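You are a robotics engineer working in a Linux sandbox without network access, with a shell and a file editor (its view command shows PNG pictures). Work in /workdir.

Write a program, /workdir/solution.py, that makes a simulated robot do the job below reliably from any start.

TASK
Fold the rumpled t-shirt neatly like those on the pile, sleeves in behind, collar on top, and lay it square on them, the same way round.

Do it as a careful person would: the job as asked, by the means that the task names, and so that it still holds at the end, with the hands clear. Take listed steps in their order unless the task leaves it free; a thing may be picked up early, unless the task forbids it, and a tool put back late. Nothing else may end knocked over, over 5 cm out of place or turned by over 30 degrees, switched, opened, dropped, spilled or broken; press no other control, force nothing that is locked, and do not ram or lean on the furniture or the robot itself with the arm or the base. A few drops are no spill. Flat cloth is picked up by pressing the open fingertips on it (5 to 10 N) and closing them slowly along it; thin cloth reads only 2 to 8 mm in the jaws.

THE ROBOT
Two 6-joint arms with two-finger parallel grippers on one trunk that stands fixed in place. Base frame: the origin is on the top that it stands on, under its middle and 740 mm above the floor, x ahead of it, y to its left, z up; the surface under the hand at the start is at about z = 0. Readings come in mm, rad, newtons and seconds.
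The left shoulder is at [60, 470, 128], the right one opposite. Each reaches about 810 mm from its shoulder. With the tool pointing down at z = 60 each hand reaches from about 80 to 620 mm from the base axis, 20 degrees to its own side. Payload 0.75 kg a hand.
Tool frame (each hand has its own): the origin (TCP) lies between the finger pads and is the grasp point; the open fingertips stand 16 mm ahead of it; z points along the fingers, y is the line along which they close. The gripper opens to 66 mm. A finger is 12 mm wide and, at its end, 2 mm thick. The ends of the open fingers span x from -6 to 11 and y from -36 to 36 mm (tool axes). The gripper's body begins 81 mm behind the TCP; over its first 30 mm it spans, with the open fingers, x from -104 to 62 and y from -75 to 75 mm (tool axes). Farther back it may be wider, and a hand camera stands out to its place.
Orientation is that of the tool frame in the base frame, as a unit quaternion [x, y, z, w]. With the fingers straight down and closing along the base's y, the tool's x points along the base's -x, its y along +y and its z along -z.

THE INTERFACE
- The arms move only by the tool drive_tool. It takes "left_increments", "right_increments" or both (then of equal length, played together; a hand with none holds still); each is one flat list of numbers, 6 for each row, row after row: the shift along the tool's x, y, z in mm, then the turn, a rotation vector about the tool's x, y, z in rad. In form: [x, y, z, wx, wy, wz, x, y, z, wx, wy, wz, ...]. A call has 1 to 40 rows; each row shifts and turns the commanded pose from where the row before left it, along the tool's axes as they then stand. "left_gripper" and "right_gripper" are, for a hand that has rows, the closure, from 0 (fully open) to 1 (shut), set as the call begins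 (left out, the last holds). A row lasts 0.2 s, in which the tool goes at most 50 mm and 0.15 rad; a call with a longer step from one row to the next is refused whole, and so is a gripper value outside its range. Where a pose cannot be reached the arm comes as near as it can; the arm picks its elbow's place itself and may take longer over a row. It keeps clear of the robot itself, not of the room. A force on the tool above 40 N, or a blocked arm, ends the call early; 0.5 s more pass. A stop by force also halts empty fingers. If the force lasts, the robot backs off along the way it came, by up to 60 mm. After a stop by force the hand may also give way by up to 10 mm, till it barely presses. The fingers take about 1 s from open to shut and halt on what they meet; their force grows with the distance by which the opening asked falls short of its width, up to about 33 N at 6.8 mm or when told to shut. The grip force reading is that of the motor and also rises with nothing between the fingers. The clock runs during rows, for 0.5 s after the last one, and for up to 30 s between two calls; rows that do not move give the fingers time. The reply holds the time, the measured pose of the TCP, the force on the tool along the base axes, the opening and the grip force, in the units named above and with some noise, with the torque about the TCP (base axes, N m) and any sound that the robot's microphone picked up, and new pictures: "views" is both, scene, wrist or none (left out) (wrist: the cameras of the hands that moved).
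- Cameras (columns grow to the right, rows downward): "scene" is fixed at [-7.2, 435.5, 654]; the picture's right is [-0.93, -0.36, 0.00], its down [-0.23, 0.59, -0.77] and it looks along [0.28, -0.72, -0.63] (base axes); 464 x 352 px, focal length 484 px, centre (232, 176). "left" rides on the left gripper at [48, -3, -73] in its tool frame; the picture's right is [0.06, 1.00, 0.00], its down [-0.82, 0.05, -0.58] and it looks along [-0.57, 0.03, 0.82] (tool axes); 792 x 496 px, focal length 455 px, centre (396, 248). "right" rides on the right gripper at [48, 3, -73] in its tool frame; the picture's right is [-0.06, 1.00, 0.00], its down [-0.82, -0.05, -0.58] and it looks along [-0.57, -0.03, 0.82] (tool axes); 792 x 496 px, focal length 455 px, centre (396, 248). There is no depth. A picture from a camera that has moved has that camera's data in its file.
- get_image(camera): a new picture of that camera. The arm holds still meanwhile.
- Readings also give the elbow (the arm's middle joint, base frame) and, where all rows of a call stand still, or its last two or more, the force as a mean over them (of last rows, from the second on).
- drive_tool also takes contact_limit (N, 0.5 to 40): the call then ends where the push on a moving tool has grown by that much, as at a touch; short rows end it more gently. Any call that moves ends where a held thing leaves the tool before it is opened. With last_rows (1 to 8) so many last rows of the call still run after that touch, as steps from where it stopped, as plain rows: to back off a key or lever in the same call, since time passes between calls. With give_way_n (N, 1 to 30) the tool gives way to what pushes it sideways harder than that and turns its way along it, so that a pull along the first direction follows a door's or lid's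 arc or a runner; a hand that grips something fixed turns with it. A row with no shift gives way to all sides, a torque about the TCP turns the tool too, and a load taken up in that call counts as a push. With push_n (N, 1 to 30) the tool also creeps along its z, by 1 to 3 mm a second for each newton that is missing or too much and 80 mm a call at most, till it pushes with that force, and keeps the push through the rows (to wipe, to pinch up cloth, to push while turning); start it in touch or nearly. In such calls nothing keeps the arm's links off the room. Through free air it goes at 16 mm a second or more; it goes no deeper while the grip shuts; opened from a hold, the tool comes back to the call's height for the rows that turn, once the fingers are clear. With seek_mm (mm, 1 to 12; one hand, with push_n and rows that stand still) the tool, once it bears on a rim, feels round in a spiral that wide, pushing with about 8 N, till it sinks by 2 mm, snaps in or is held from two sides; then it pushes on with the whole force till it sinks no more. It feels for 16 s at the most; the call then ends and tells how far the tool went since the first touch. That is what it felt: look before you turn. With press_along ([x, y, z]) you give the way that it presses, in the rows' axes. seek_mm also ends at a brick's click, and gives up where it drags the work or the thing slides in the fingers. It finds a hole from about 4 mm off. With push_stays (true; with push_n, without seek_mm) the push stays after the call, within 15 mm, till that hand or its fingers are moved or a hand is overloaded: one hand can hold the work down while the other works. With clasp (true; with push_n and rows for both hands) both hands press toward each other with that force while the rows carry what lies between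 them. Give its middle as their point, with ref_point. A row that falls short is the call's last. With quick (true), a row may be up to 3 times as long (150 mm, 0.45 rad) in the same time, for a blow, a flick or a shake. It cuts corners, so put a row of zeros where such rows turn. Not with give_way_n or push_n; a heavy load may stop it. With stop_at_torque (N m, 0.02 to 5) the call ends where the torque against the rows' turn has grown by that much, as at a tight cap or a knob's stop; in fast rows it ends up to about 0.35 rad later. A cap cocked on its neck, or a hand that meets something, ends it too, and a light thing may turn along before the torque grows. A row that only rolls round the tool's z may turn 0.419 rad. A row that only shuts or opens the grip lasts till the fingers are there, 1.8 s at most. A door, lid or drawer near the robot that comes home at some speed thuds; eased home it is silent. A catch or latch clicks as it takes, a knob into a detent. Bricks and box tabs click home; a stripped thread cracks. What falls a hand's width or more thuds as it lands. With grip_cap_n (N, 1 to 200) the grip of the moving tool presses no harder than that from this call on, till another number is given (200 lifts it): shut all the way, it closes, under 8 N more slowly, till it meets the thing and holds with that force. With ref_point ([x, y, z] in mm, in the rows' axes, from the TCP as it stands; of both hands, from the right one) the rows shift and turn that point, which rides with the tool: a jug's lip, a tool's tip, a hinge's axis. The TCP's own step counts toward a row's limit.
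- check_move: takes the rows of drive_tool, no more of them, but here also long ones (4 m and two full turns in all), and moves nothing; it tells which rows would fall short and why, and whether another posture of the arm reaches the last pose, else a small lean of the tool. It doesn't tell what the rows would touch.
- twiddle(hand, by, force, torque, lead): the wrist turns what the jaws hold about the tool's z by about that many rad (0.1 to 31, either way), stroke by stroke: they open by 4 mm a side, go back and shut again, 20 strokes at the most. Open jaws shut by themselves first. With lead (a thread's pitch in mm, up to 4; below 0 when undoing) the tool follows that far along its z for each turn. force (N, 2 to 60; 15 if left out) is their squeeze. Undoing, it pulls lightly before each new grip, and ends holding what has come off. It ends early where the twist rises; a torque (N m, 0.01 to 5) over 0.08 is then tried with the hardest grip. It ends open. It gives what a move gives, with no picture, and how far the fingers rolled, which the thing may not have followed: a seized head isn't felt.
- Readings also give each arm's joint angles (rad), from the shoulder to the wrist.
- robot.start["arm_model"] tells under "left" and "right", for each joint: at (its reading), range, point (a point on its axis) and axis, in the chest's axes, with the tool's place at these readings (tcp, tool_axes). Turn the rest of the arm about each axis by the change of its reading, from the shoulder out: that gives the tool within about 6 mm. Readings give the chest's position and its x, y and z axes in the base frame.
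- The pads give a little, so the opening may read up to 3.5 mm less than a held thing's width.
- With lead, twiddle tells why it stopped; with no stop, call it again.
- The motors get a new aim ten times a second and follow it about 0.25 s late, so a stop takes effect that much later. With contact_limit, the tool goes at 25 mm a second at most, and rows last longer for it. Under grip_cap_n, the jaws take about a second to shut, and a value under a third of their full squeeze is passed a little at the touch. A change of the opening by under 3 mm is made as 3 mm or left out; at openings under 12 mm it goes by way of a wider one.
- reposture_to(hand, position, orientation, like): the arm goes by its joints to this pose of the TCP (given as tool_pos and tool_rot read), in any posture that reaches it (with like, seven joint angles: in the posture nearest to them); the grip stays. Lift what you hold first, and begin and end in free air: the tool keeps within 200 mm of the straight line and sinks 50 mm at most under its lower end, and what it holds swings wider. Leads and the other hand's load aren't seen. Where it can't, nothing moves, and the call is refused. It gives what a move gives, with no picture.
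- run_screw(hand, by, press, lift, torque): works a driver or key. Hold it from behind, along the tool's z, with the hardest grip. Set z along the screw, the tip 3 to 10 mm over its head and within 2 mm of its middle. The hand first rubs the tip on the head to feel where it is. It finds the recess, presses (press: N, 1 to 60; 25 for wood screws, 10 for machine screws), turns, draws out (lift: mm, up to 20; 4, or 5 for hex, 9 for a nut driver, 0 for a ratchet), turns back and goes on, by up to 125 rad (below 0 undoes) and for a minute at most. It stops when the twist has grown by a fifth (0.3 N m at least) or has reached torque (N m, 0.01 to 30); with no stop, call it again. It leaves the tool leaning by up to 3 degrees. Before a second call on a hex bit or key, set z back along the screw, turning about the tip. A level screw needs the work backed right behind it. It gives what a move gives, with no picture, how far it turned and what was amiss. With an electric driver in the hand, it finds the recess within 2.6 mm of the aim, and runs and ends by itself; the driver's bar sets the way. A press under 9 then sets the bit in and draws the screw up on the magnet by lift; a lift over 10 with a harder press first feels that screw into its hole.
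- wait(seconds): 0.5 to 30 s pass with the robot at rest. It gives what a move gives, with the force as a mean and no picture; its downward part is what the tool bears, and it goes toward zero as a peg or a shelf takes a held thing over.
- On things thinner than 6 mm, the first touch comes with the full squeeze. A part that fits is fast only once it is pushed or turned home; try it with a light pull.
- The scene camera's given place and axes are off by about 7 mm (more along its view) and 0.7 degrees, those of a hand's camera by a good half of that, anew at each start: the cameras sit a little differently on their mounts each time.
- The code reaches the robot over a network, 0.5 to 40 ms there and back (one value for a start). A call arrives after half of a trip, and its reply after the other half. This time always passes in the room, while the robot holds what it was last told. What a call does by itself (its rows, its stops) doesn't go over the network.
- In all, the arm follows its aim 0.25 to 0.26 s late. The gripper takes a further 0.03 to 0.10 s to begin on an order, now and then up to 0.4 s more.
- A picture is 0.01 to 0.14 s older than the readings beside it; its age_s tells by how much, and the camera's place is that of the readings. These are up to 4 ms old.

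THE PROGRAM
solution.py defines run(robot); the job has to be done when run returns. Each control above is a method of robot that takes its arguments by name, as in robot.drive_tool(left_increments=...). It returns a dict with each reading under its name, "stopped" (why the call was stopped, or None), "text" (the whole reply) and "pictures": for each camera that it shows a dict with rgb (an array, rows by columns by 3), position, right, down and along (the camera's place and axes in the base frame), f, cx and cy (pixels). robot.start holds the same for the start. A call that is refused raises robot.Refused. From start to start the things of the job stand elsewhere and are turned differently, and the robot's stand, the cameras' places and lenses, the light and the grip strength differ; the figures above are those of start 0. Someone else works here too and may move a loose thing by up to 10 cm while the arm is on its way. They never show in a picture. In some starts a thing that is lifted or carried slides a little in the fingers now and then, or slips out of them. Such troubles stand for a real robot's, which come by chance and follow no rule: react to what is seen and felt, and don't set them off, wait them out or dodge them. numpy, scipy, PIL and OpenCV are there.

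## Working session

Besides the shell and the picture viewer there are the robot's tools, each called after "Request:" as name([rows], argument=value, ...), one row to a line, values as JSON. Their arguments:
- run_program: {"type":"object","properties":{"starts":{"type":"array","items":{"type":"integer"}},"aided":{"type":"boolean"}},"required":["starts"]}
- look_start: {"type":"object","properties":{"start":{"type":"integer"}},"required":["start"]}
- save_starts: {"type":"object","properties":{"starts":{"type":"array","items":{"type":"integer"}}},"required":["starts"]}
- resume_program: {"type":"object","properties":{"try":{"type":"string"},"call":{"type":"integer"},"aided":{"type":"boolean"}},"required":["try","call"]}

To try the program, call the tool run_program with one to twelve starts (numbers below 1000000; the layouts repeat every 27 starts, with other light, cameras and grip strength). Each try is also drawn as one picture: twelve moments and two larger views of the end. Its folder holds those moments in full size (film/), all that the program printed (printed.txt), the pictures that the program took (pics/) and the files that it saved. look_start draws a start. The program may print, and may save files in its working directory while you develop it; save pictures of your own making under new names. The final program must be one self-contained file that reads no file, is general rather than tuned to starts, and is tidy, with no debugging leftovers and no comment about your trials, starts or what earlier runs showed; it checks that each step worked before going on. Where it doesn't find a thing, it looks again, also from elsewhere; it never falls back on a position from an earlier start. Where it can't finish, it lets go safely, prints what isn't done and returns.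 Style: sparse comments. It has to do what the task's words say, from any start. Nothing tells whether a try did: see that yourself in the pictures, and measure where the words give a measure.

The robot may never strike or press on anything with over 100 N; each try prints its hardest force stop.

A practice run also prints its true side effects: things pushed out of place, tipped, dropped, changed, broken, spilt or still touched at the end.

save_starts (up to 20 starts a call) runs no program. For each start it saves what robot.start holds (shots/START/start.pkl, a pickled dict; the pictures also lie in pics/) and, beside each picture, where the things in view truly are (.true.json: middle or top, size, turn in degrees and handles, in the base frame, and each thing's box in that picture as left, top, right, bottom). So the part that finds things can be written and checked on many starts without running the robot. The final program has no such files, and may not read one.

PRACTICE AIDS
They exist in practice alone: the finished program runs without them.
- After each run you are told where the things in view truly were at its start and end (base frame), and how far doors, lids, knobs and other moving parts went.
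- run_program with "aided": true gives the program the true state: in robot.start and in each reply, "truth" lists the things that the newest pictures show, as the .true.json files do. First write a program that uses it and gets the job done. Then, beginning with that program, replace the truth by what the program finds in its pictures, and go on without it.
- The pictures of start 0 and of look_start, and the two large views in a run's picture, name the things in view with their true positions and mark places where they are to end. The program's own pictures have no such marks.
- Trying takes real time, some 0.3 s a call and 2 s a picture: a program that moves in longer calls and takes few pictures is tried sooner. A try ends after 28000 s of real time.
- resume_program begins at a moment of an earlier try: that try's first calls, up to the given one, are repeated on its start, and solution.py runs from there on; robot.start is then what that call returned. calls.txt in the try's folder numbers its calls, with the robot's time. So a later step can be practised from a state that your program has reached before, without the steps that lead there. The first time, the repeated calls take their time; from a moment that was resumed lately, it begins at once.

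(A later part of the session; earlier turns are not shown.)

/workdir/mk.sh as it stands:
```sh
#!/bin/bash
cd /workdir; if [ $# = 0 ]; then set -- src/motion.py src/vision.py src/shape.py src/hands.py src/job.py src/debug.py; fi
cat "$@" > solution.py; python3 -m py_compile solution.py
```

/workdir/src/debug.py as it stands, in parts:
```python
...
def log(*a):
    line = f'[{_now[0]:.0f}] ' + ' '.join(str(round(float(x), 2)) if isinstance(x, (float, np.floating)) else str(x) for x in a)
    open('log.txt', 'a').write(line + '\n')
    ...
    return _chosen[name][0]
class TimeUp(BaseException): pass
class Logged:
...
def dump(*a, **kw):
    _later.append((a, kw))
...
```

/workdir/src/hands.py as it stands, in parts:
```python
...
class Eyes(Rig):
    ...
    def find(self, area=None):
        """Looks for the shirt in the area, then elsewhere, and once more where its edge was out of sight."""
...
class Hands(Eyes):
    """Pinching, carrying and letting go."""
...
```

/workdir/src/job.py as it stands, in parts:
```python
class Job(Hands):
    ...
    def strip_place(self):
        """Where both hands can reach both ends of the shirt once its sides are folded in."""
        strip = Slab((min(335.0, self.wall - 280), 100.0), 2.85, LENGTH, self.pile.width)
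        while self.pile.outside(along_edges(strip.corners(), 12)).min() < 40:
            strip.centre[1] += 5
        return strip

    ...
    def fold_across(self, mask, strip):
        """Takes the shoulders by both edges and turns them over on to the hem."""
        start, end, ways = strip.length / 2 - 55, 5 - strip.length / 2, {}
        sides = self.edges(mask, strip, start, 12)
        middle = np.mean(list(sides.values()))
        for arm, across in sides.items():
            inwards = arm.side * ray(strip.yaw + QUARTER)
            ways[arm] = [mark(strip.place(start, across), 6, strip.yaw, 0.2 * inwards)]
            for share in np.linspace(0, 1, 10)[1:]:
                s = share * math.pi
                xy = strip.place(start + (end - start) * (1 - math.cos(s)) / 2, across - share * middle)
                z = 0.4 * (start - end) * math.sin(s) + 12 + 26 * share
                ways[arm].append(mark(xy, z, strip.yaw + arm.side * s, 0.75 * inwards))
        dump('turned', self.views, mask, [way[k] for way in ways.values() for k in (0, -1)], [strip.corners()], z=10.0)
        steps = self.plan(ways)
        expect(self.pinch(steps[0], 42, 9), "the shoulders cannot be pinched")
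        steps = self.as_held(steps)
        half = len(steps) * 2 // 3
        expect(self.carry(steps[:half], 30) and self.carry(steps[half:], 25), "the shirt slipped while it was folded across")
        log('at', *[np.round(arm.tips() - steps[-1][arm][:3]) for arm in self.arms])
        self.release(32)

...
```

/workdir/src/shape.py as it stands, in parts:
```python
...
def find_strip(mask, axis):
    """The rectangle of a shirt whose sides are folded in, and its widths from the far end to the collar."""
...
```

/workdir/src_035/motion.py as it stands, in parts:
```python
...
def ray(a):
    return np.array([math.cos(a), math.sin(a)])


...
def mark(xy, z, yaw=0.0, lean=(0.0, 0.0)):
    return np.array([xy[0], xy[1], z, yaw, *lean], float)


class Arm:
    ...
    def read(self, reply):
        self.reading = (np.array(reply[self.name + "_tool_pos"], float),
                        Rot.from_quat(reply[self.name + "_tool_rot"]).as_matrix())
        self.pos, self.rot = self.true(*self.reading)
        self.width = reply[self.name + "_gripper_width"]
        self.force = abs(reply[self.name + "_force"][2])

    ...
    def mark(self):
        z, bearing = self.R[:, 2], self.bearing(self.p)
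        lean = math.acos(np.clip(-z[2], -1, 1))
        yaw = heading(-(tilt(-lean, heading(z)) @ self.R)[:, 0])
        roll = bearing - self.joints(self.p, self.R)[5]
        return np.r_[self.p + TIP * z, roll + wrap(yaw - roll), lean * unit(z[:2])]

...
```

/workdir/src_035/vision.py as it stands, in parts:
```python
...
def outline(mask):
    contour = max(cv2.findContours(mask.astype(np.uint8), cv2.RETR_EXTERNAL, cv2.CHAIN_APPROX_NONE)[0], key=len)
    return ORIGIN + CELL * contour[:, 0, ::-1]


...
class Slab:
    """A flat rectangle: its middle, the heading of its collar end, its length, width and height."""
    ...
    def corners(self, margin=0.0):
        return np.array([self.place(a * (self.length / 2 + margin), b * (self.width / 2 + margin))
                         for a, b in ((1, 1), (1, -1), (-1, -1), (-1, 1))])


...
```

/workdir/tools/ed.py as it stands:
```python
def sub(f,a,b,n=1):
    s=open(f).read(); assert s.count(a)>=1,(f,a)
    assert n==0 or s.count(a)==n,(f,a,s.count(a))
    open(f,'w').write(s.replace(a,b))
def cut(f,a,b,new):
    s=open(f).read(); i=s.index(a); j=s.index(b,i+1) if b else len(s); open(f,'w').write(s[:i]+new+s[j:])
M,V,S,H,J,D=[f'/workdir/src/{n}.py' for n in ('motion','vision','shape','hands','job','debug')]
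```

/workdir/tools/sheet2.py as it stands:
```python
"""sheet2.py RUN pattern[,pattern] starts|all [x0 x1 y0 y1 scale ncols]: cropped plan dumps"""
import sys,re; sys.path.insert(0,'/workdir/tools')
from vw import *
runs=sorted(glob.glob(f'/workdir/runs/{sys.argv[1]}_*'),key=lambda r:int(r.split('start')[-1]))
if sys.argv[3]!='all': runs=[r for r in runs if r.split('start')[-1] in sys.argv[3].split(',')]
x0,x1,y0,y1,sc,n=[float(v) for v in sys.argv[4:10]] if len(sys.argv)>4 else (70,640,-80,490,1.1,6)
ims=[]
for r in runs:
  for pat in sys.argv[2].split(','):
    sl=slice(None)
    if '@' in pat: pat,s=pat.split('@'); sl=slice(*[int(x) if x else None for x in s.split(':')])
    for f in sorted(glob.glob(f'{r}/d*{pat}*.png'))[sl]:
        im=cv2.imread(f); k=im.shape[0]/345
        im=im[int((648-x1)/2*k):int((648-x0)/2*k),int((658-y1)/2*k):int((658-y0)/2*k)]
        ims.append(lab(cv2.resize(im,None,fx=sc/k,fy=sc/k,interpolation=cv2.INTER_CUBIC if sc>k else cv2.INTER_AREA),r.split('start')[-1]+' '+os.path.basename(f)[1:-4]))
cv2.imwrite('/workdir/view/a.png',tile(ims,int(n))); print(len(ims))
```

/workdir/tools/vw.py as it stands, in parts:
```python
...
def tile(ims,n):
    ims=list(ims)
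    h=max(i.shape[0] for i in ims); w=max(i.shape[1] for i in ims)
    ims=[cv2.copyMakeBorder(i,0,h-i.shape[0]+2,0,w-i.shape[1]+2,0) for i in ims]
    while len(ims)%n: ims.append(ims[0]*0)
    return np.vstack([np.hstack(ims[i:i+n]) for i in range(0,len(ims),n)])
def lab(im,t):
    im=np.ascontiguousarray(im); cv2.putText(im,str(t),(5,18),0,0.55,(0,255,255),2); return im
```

View /workdir/view/a.png

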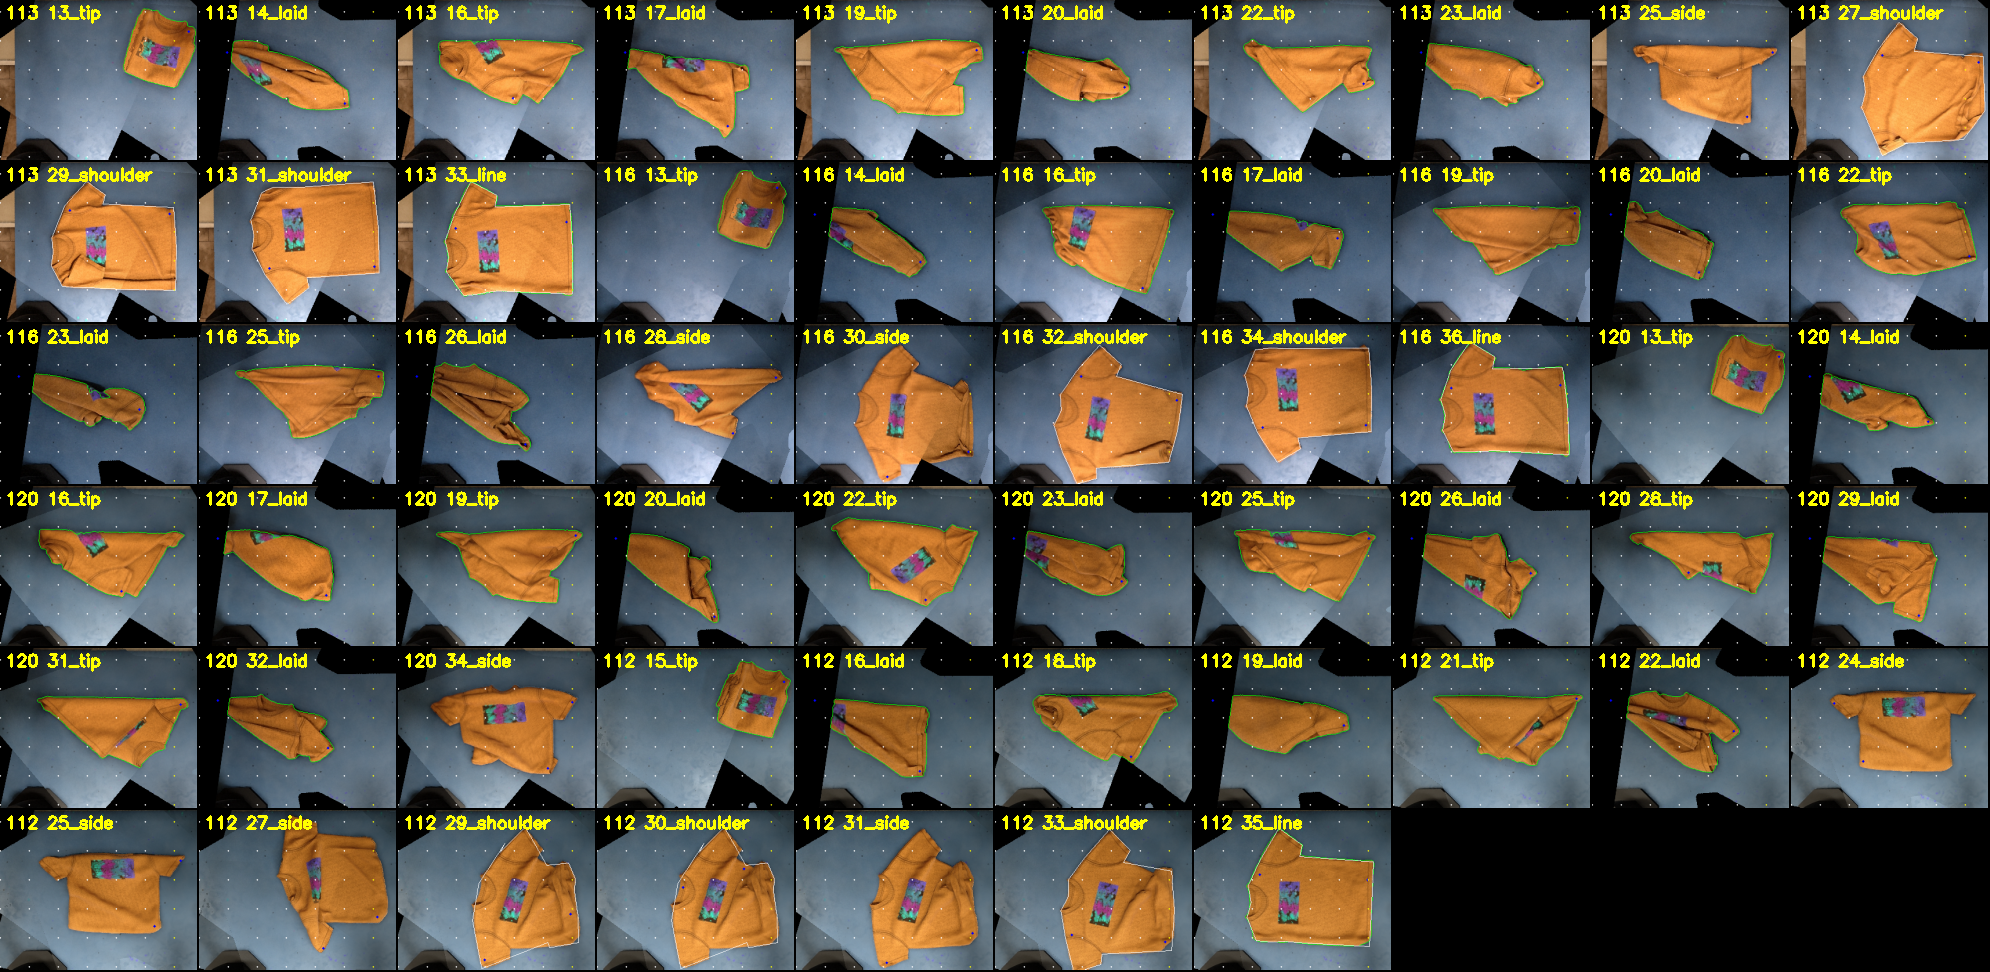

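```bash
cd /workdir; python3 tools/sheet2.py 036 turned all 90 580 -40 260 1.9 7; cp view/a.png view/b.png; python3 tools/sheet2.py 036 packet,done 115,118,119,123 0 640 -440 240 1.4 4; python3 tools/fin.py 036
```

```text
15
8
115 t 256 corners out (-2,-21) (-3,-8) (-10,5) (-17,0) neck off 1 top 92.0  | [6.84 0.44] 22   | 0.04 0.2   | [12.04 20.55 21.24] 28   is wider than the pile 41.79 45 
118 t 249 corners out (-7,-6) (-2,-17) (-14,4) (-1,-17) neck off 5 top 85.0  | [ 6.92 -6.27] 22   | 0.03 0.2   | [18.07 11.81 20.44] 28   is wider than the pile 32.25 45 
119 t 303 corners out (-7,-17) (-7,-2) (-9,-1) (-14,-11) neck off -5 top 84.0  | [ 3.8 -4.15] 22   | 0.04 0.2   | [10.83 0.98 24.36] 28   is wider than the pile 25.34 45 
123 t 241 corners out (-3,-11) (-10,-15) (0,-30) (-24,13) neck off -14 top 94.0  | [9.53 5.66] 22   | -0.01 0.2   | [13.55 22.5 20.21] 28   is wider than the pile 42.71 45 
```

View /workdir/view/b.png

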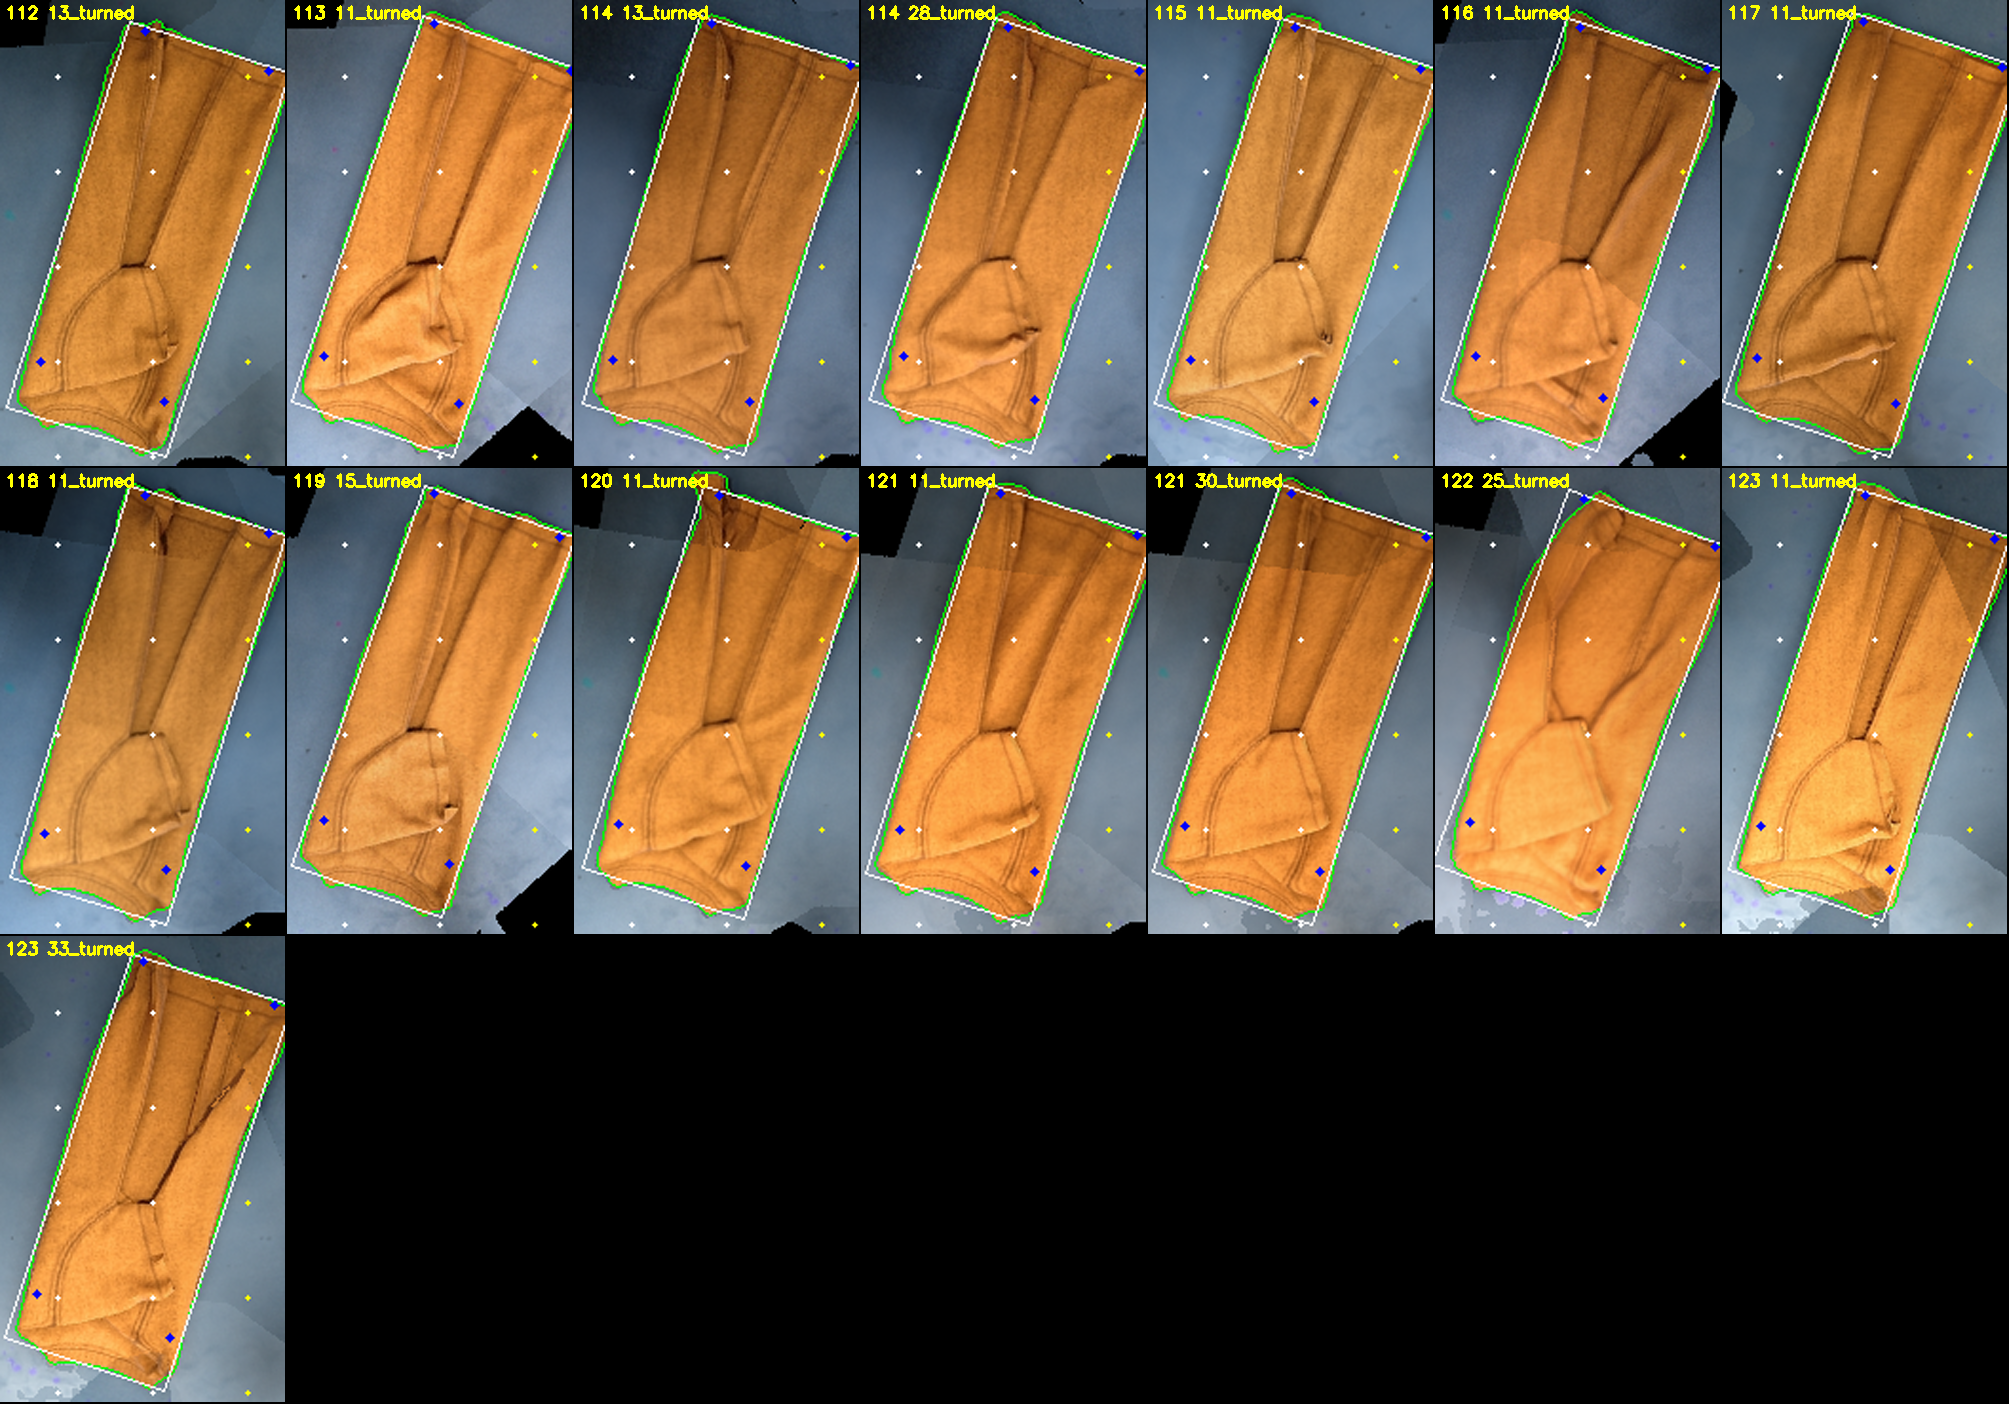

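View /workdir/view/a.png

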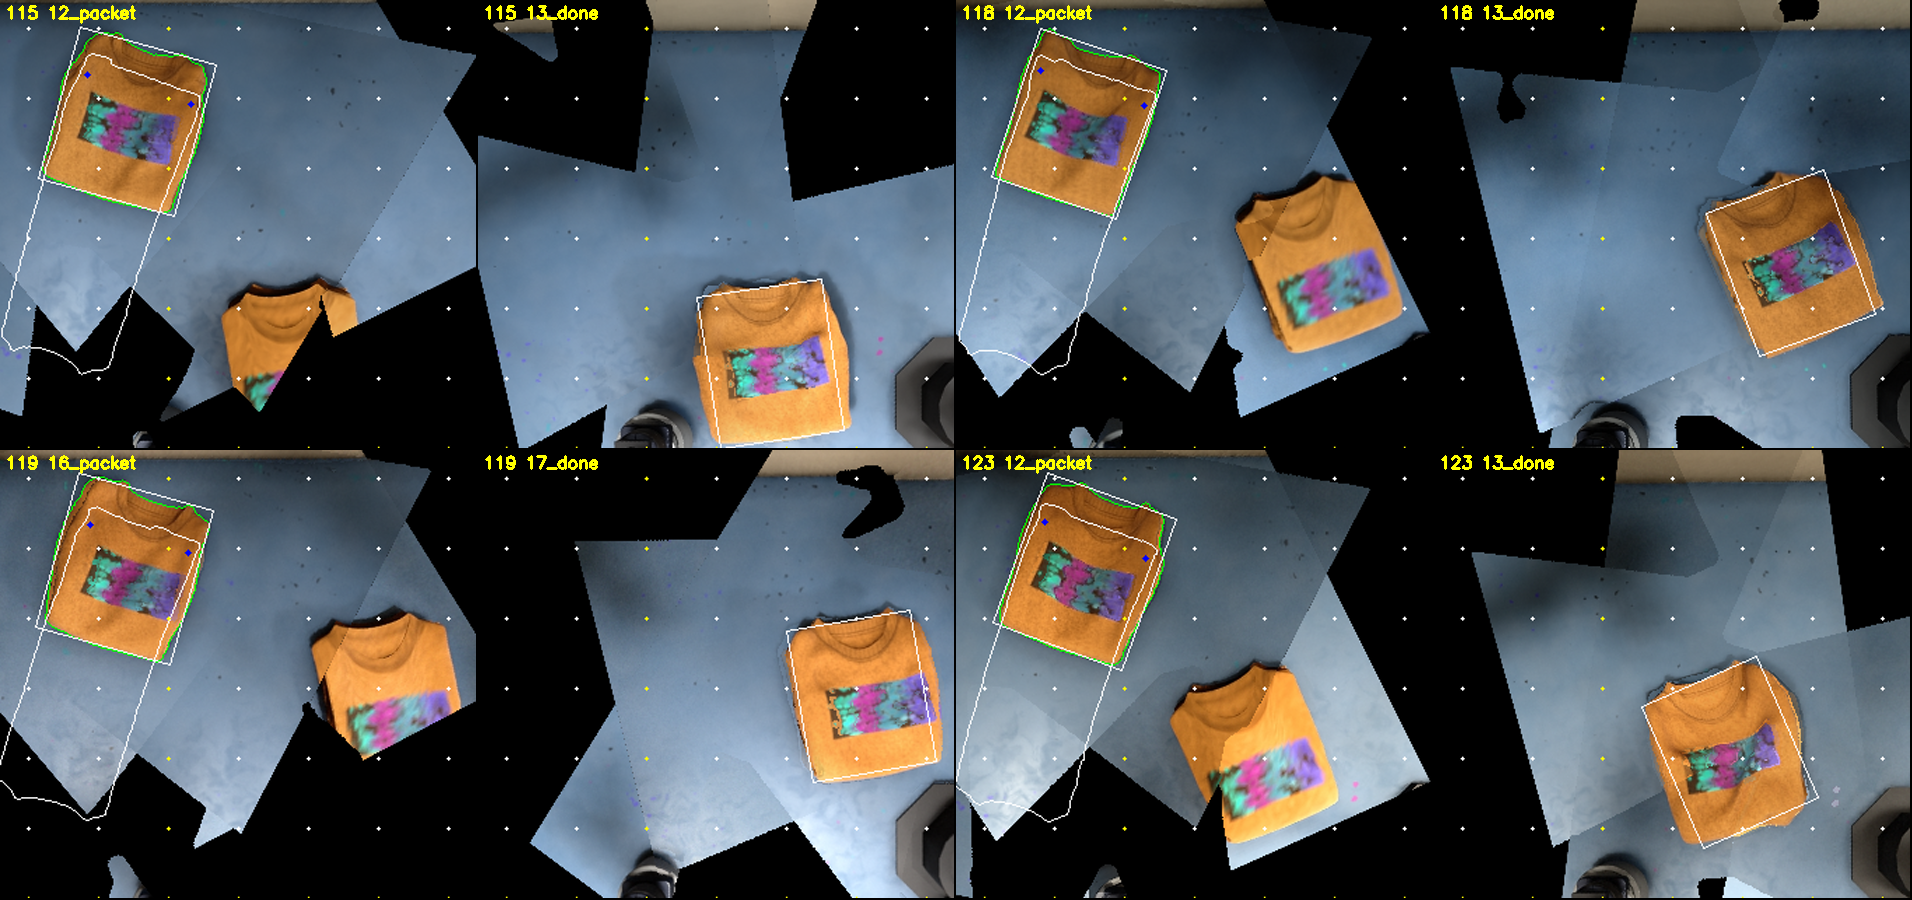

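```bash
cd /workdir; cat tools/mkres.py; cat st/turn.py; grep -v truth runs/036_start120/log.txt | grep -B6 -A16 '\] strip 422' | cut -c1-140; grep -v truth runs/036_start112/log.txt | grep -B3 '\] strip 426' | cut -c1-140
```

```text
"""mkres.py STAGEFILE try:call ... : solution.py that goes on from those moments"""
import sys,pickle,base64,zlib,re,subprocess,numpy as np
S={}
for a in sys.argv[2:]:
    t,c=a.split(':'); c=int(c); st=pickle.load(open(f'/workdir/runs/{t}/state.pkl','rb'))
    line=[l for l in open(f'/workdir/runs/{t}/calls.txt') if l.split()[0]==str(c)][0]
    st['states']=st['states'].get(c); st['t']=float(line.split()[1]); st['n']=c; st['name']=t
    S[a]=st
def plain(o):
    if isinstance(o,np.ndarray): return ('arr',str(o.dtype),o.shape,o.tobytes())
    if isinstance(o,np.generic): return o.item()
    if isinstance(o,dict): return {k:plain(v) for k,v in o.items()}
    if isinstance(o,(list,tuple)): return [plain(v) for v in o]
    return o
blob=base64.b64encode(zlib.compress(pickle.dumps(plain(S)))).decode()
open('/tmp/res.py','w').write(f'''
import base64 as _b64, zlib as _z
def _un(o):
    if isinstance(o, tuple): return np.frombuffer(o[3], o[1]).reshape(o[2]).copy()
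    if isinstance(o, dict): return {{k: _un(v) for k, v in o.items()}}
    if isinstance(o, list): return [_un(v) for v in o]
    return o
_S = _un(_pk.loads(_z.decompress(_b64.b64decode("{blob}"))))
def _VIEW(robot, arm):
    return robot.start['pictures'].get(arm.name) or robot.get_image(camera=arm.name)['pictures'][arm.name]
def run(robot):
    k, st = min(enumerate(_S.values()), key=lambda e: abs(e[1]['t'] - robot.start['t']) + np.linalg.norm(e[1]['states']['left'][0] - robot.start['left_tool_pos']) / 200)
    lg = Logged(robot); lg.start = dict(robot.start, **st['start']); lg.n = st['n']; _now[0] = st['t']; lg.CAP = st['t'] + 200
    _V[0] = k; log('resumed', st['name'], st['n'], k)
    job = Job(lg); job.wall = job.left.wall = job.right.wall = st['wall']; job.left_end, job.right_end = st.get('ends', (640, -520)); job.note_pile(Slab(**st['pile']))
    for arm in job.arms:
        arm.error, f = st['arms'][arm.name]; arm.fingers = np.unpackbits(f)[:496 * 792].reshape(496, 792) > 0
        arm.read(robot.start); arm.p, arm.R = st['states'][arm.name][:2]
        arm.view = View(_VIEW(robot, arm), arm); arm.blind = grown(np.pad(arm.fingers[1:-1, 1:-1], 1, constant_values=True), 12)
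    try: stage(job, k)
    except BaseException as e: log('ENDED', _tb.format_exc()); print('ended', type(e).__name__, e)
    finally: save(job); flush()
''')
subprocess.run(['/workdir/mk.sh']+[f'src/{n}.py' for n in ('motion','vision','shape','hands','job','debug')]+[sys.argv[1],'/tmp/res.py'])

def stage(job, k):
    mask, strip = job.align_strip()
    dump('turned', job.views, mask, [], [strip.corners()], z=10.0)
[190]   #78 n16 L[164, 151, 16] w55.6 Fz8.6 R[513, 36, 30] w55.4 Fz9.7  
[190] slid [ 4.  4. -1.] [-4.  0. 10.]
[191]   #79 n1 L[163, 150, 16] w55.6 Fz7.2 R[514, 36, 30] w55.1 Fz10.9  
[192]   #80 n3 L[163, 152, 115] w55.6 Fz-5.2 R[500, 16, 94] w55.6 Fz-5.1  
[197]   #83 n11 L[211, 100, 500] w65.6 Fz-13.8 R[200, -116, 492] w65.6 Fz9.6  
[197] unseen 0
[197] strip 422.57 178.51 2.83 [333.73454133 103.14955725] [187, 178, 179, 180, 180, 180, 181, 180, 176, 173, 172, 171, 171, 168]
[197] check the folded sides are bunched up -2.43 22 
[197] check the sides are not folded straight [16.69  7.86  9.16  9.86  9.77  9.67 10.98  9.86  5.95  2.75  1.54  0.93
  0.93 -1.67] 26 
[202]   #84 n20 L[213, 215, 94] w41.6 Fz3.9 R[167, 65, 84] w41.6 Fz-1.5  
[202]   #85 n2 L[212, 217, 32] w41.6 Fz4.9 R[169, 69, 27] w41.6 Fz2.6  
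[204]   #86 n5 L[213, 215, 18] w42.1 Fz22.8 R[169, 70, 19] w42.4 Fz15.1  
[205]   #87 n2 L[213, 215, 18] w41.6 Fz7.7 R[169, 70, 19] w42.7 Fz14.1  
[205] touch [ 4.  2. -4.] [ 2. -4. -3.]
[207]   #88 n2 L[213, 213, 17] w3.2 Fz14.7 R[169, 74, 17] w3.2 Fz9.9  
[207] shut (array([ 3., -0., -5.]), 3.2) (array([ 1., -0., -5.]), 3.2)
[207] as held 3.69 -3.03
[211]   #89 n18 L[467, 146, 153] w3.2 Fz-3.4 R[416, -18, 157] w3.0 Fz-2.0  
[214]   #90 n8 L[552, 120, 40] w3.2 Fz3.8 R[499, -44, 41] w3.0 Fz2.0  
[214] at [ 0.  3. -2.] [ -6.  -5. -10.]
[215]   #91 n1 L[553, 121, 37] w32.1 Fz1.6 R[499, -44, 40] w32.1 Fz-0.1  
[216]   #92 n3 L[560, 151, 113] w32.1 Fz-5.4 R[493, -73, 119] w32.1 Fz-5.2  
[226]   #95 n3 L[146, 150, 121] w56.0 Fz-5.1 R[499, 14, 94] w56.0 Fz-5.1  
[232]   #98 n21 L[268, 105, 501] w66.1 Fz-16.1 R[206, -116, 489] w66.1 Fz11.6  
[232] unseen 0
[232] strip 426.07 176.56 2.83 [328.90145561 105.55182175] [185, 187, 185, 185, 184, 180, 178, 175, 175, 173, 170, 168, 166, 164]
```

```bash
cd /workdir; cp -r src src_036; cat > /tmp/e.py <<'E'
exec(open('/workdir/tools/ed.py').read())
sub(J,"""            for share in np.linspace(0, 1, 10)[1:]:
                s = share * math.pi
                xy = strip.place(start + (end - start) * (1 - math.cos(s)) / 2, across - share * middle)
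                z = 0.4 * (start - end) * math.sin(s) + 12 + 26 * share
                ways[arm].append(mark(xy, z, strip.yaw + arm.side * s, 0.75 * inwards))
""","""            for share, z, turn in ARC:
                xy = strip.place(start + share * (end - start), across - share * middle)
                ways[arm].append(mark(xy, z, strip.yaw + arm.side * turn * math.pi, 0.75 * inwards))
""")
sub(D,"class TimeUp","ARC = []\nclass TimeUp")
E
python3 /tmp/e.py
cat > st/across_body.py <<'E'

def stage(job, k):
    place = job.strip_place()
    mask = job.find(Slab(place.centre, place.yaw, 490, 260, 10.0))
    strip, widths = find_strip(mask, ray(place.yaw))
    log('strip', strip.length, strip.width, np.round(widths).astype(int).tolist())
    job.fold_across(mask, strip)
    m = job.find(Slab(strip.place(-125), strip.yaw, 290, 260, 20.0))
    packet, widths = find_strip(m, -ray(strip.yaw))
    log('packet', packet.length, packet.width, packet.yaw, np.round(widths).astype(int).tolist())
    print('packet', round(packet.length), np.round(widths).astype(int).tolist())
    dump('packet', job.views, m, [], [packet.corners(), outline(mask)], z=20.0)
E
cat > st/mk.sh <<'E'
#!/bin/bash
# mk.sh BODY "python lines" try:call...
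cd /workdir; b=$1; (cat st/$b.py; echo "$2") > /tmp/stage.py; shift 2; python3 tools/mkres.py /tmp/stage.py "$@"
E
chmod +x st/mk.sh
st/mk.sh across_body "ARC = [(0.03, 55, 0.11), (0.12, 105, 0.22), (0.27, 150, 0.33), (0.5, 185, 0.5), (0.62, 146, 0.6), (0.74, 106, 0.7), (0.85, 70, 0.8), (0.94, 48, 0.9), (1, 38, 1)]" 036_start120:80 036_start112:95
```

```text
(no output)
```

Request:
resume_program(try="036_start120", call=80, aided=true)

```text
start 120: the program ran to its end; ended at 222 s after 17 calls; force stops 0; side effects: none; picture: runs/037_start120/film.png
truly, at the start (base frame, mm): orange t-shirt middle [173.0, 64.0, 26.0], its own corners (two of the hem, then the upper outer ends) [[187.0, 51.0, 1.0], [178.0, 118.0, 1.0], [172.0, 159.0, 5.0], [205.0, -29.0, 1.0]], the middle of its top edge [218.0, 170.0, 1.0], 24% lying open; folded orange t-shirt middle [210.0, -279.0, 31.0], turned -101.0 degrees; folded orange t-shirt middle [219.0, -293.0, 10.0], turned -103.0 degrees
truly, at the end (base frame, mm): orange t-shirt middle [463.0, 65.0, 16.0], its own corners (two of the hem, then the upper outer ends) [[582.0, 106.0, 24.0], [533.0, 4.0, 9.0], [428.0, 35.0, 16.0], [450.0, 117.0, 10.0]], the middle of its top edge [579.0, 33.0, 2.0], 30% lying open
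packet 219 [195, 203, 209, 217, 219, 226, 229, 230, 228, 227, 223, 217, 209, 207]
```

```bash
cd /workdir; grep -v truth runs/037_start120/log.txt | cut -c1-150 | tail -16
```

```text
[202]   #84 n21 L[212, 215, 92] w41.6 Fz3.7 R[169, 68, 83] w41.6 Fz-2.2  
[203]   #85 n2 L[212, 217, 30] w41.6 Fz3.9 R[169, 70, 25] w41.6 Fz3.7  
[205]   #86 n5 L[213, 215, 18] w42.1 Fz25.4 R[169, 71, 19] w42.7 Fz14.2  
[206]   #87 n2 L[213, 215, 18] w41.6 Fz3.5 R[169, 71, 19] w42.4 Fz13.7  
[206] touch [ 3.  2. -4.] [ 2. -3. -3.]
[208]   #88 n2 L[213, 213, 16] w3.2 Fz12.0 R[169, 76, 17] w3.2 Fz11.8  
[208] shut (array([ 3., -0., -6.]), 3.2) (array([ 2.,  2., -5.]), 3.2)
[208] as held 3.62 -0.77
[212]   #89 n16 L[419, 164, 146] w3.2 Fz-0.6 R[372, 0, 151] w3.0 Fz3.0  
[214]   #90 n10 L[550, 123, 38] w3.2 Fz1.7 R[501, -40, 39] w3.0 Fz1.8  
[214] at [-2.  6. -4.] [ -4.  -3. -11.]
[216]   #91 n1 L[551, 123, 37] w32.1 Fz1.8 R[501, -40, 40] w32.1 Fz0.4  
[218]   #92 n3 L[560, 152, 114] w32.1 Fz-5.6 R[494, -70, 119] w32.1 Fz-5.5  
[222]   #95 n9 L[352, 107, 484] w65.9 Fz3.7 R[326, -60, 484] w65.9 Fz2.0  
[222] unseen 0
[222] packet 218.5 218.08 -0.28 [195, 203, 209, 217, 219, 226, 229, 230, 228, 227, 223, 217, 209, 207]
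```

View /workdir/runs/037_start120/film.png

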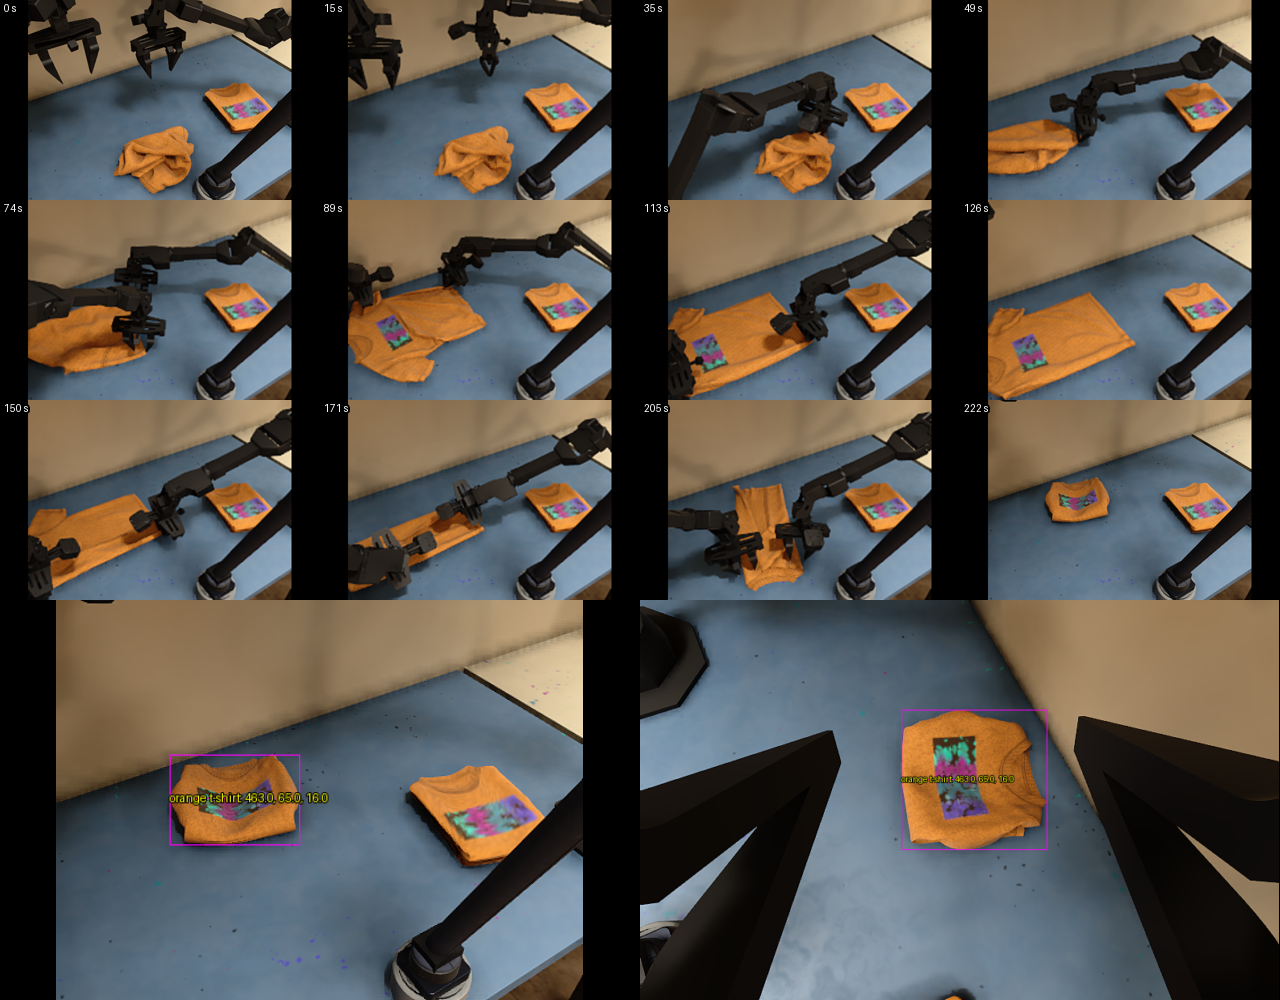

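```bash
cd /workdir; cat > st/film_carry.py <<'E'
_carry = Hands.carry
def _filmed(self, steps, step=45.0, **o):
    if len(self.holding) < 2: return _carry(self, steps, step, **o)
    for s in steps:
        ok = _carry(self, [s], step, views='both')
    return ok
Hands.carry = _filmed
E
st/mk.sh across_body "$(cat st/film_carry.py)
ARC = [(0.03, 55, 0.11), (0.12, 105, 0.22), (0.27, 150, 0.33), (0.5, 185, 0.5), (0.62, 146, 0.6), (0.74, 106, 0.7), (0.85, 70, 0.8), (0.94, 48, 0.9), (1, 38, 1)]" 036_start120:80 036_start112:95
```

```text
(no output)
```

Request:
resume_program(try="036_start120", call=80, aided=true)

```text
start 120: the program ran to its end; ended at 227 s after 25 calls; force stops 0; side effects: none; picture: runs/038_start120/film.png
truly, at the start (base frame, mm): orange t-shirt middle [173.0, 64.0, 26.0], its own corners (two of the hem, then the upper outer ends) [[187.0, 51.0, 1.0], [178.0, 118.0, 1.0], [172.0, 159.0, 5.0], [205.0, -29.0, 1.0]], the middle of its top edge [218.0, 170.0, 1.0], 24% lying open; folded orange t-shirt middle [210.0, -279.0, 31.0], turned -101.0 degrees; folded orange t-shirt middle [219.0, -293.0, 10.0], turned -103.0 degrees
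truly, at the end (base frame, mm): orange t-shirt middle [461.0, 64.0, 16.0], its own corners (two of the hem, then the upper outer ends) [[577.0, 83.0, 16.0], [528.0, 3.0, 9.0], [431.0, 46.0, 9.0], [450.0, 105.0, 6.0]], the middle of its top edge [578.0, 32.0, 2.0], 30% lying open
packet 221 [194, 203, 213, 217, 220, 221, 222, 224, 223, 221, 217, 212, 206, 204]
```

```bash
cd /workdir; cat > tools/frames.py <<'E'
"""frames.py RUNDIR cam x0 x1 y0 y1 scale ncols"""
import sys; sys.path.insert(0,'/workdir/tools')
from vw import *
x0,x1,y0,y1,sc,n=[float(v) for v in sys.argv[3:9]]
fs=sorted(glob.glob(f'/workdir/runs/{sys.argv[1]}/pics/*_{sys.argv[2]}.png'))
ims=[lab(cv2.resize(cv2.imread(f)[int(y0):int(y1),int(x0):int(x1)],None,fx=sc,fy=sc,interpolation=cv2.INTER_CUBIC),os.path.basename(f)[:3]) for f in fs]
cv2.imwrite('/workdir/view/a.png',tile(ims,int(n))); print(len(ims))
E
python3 tools/frames.py 038_start120 scene 20 260 90 330 1.65 5
```

```text
10
```

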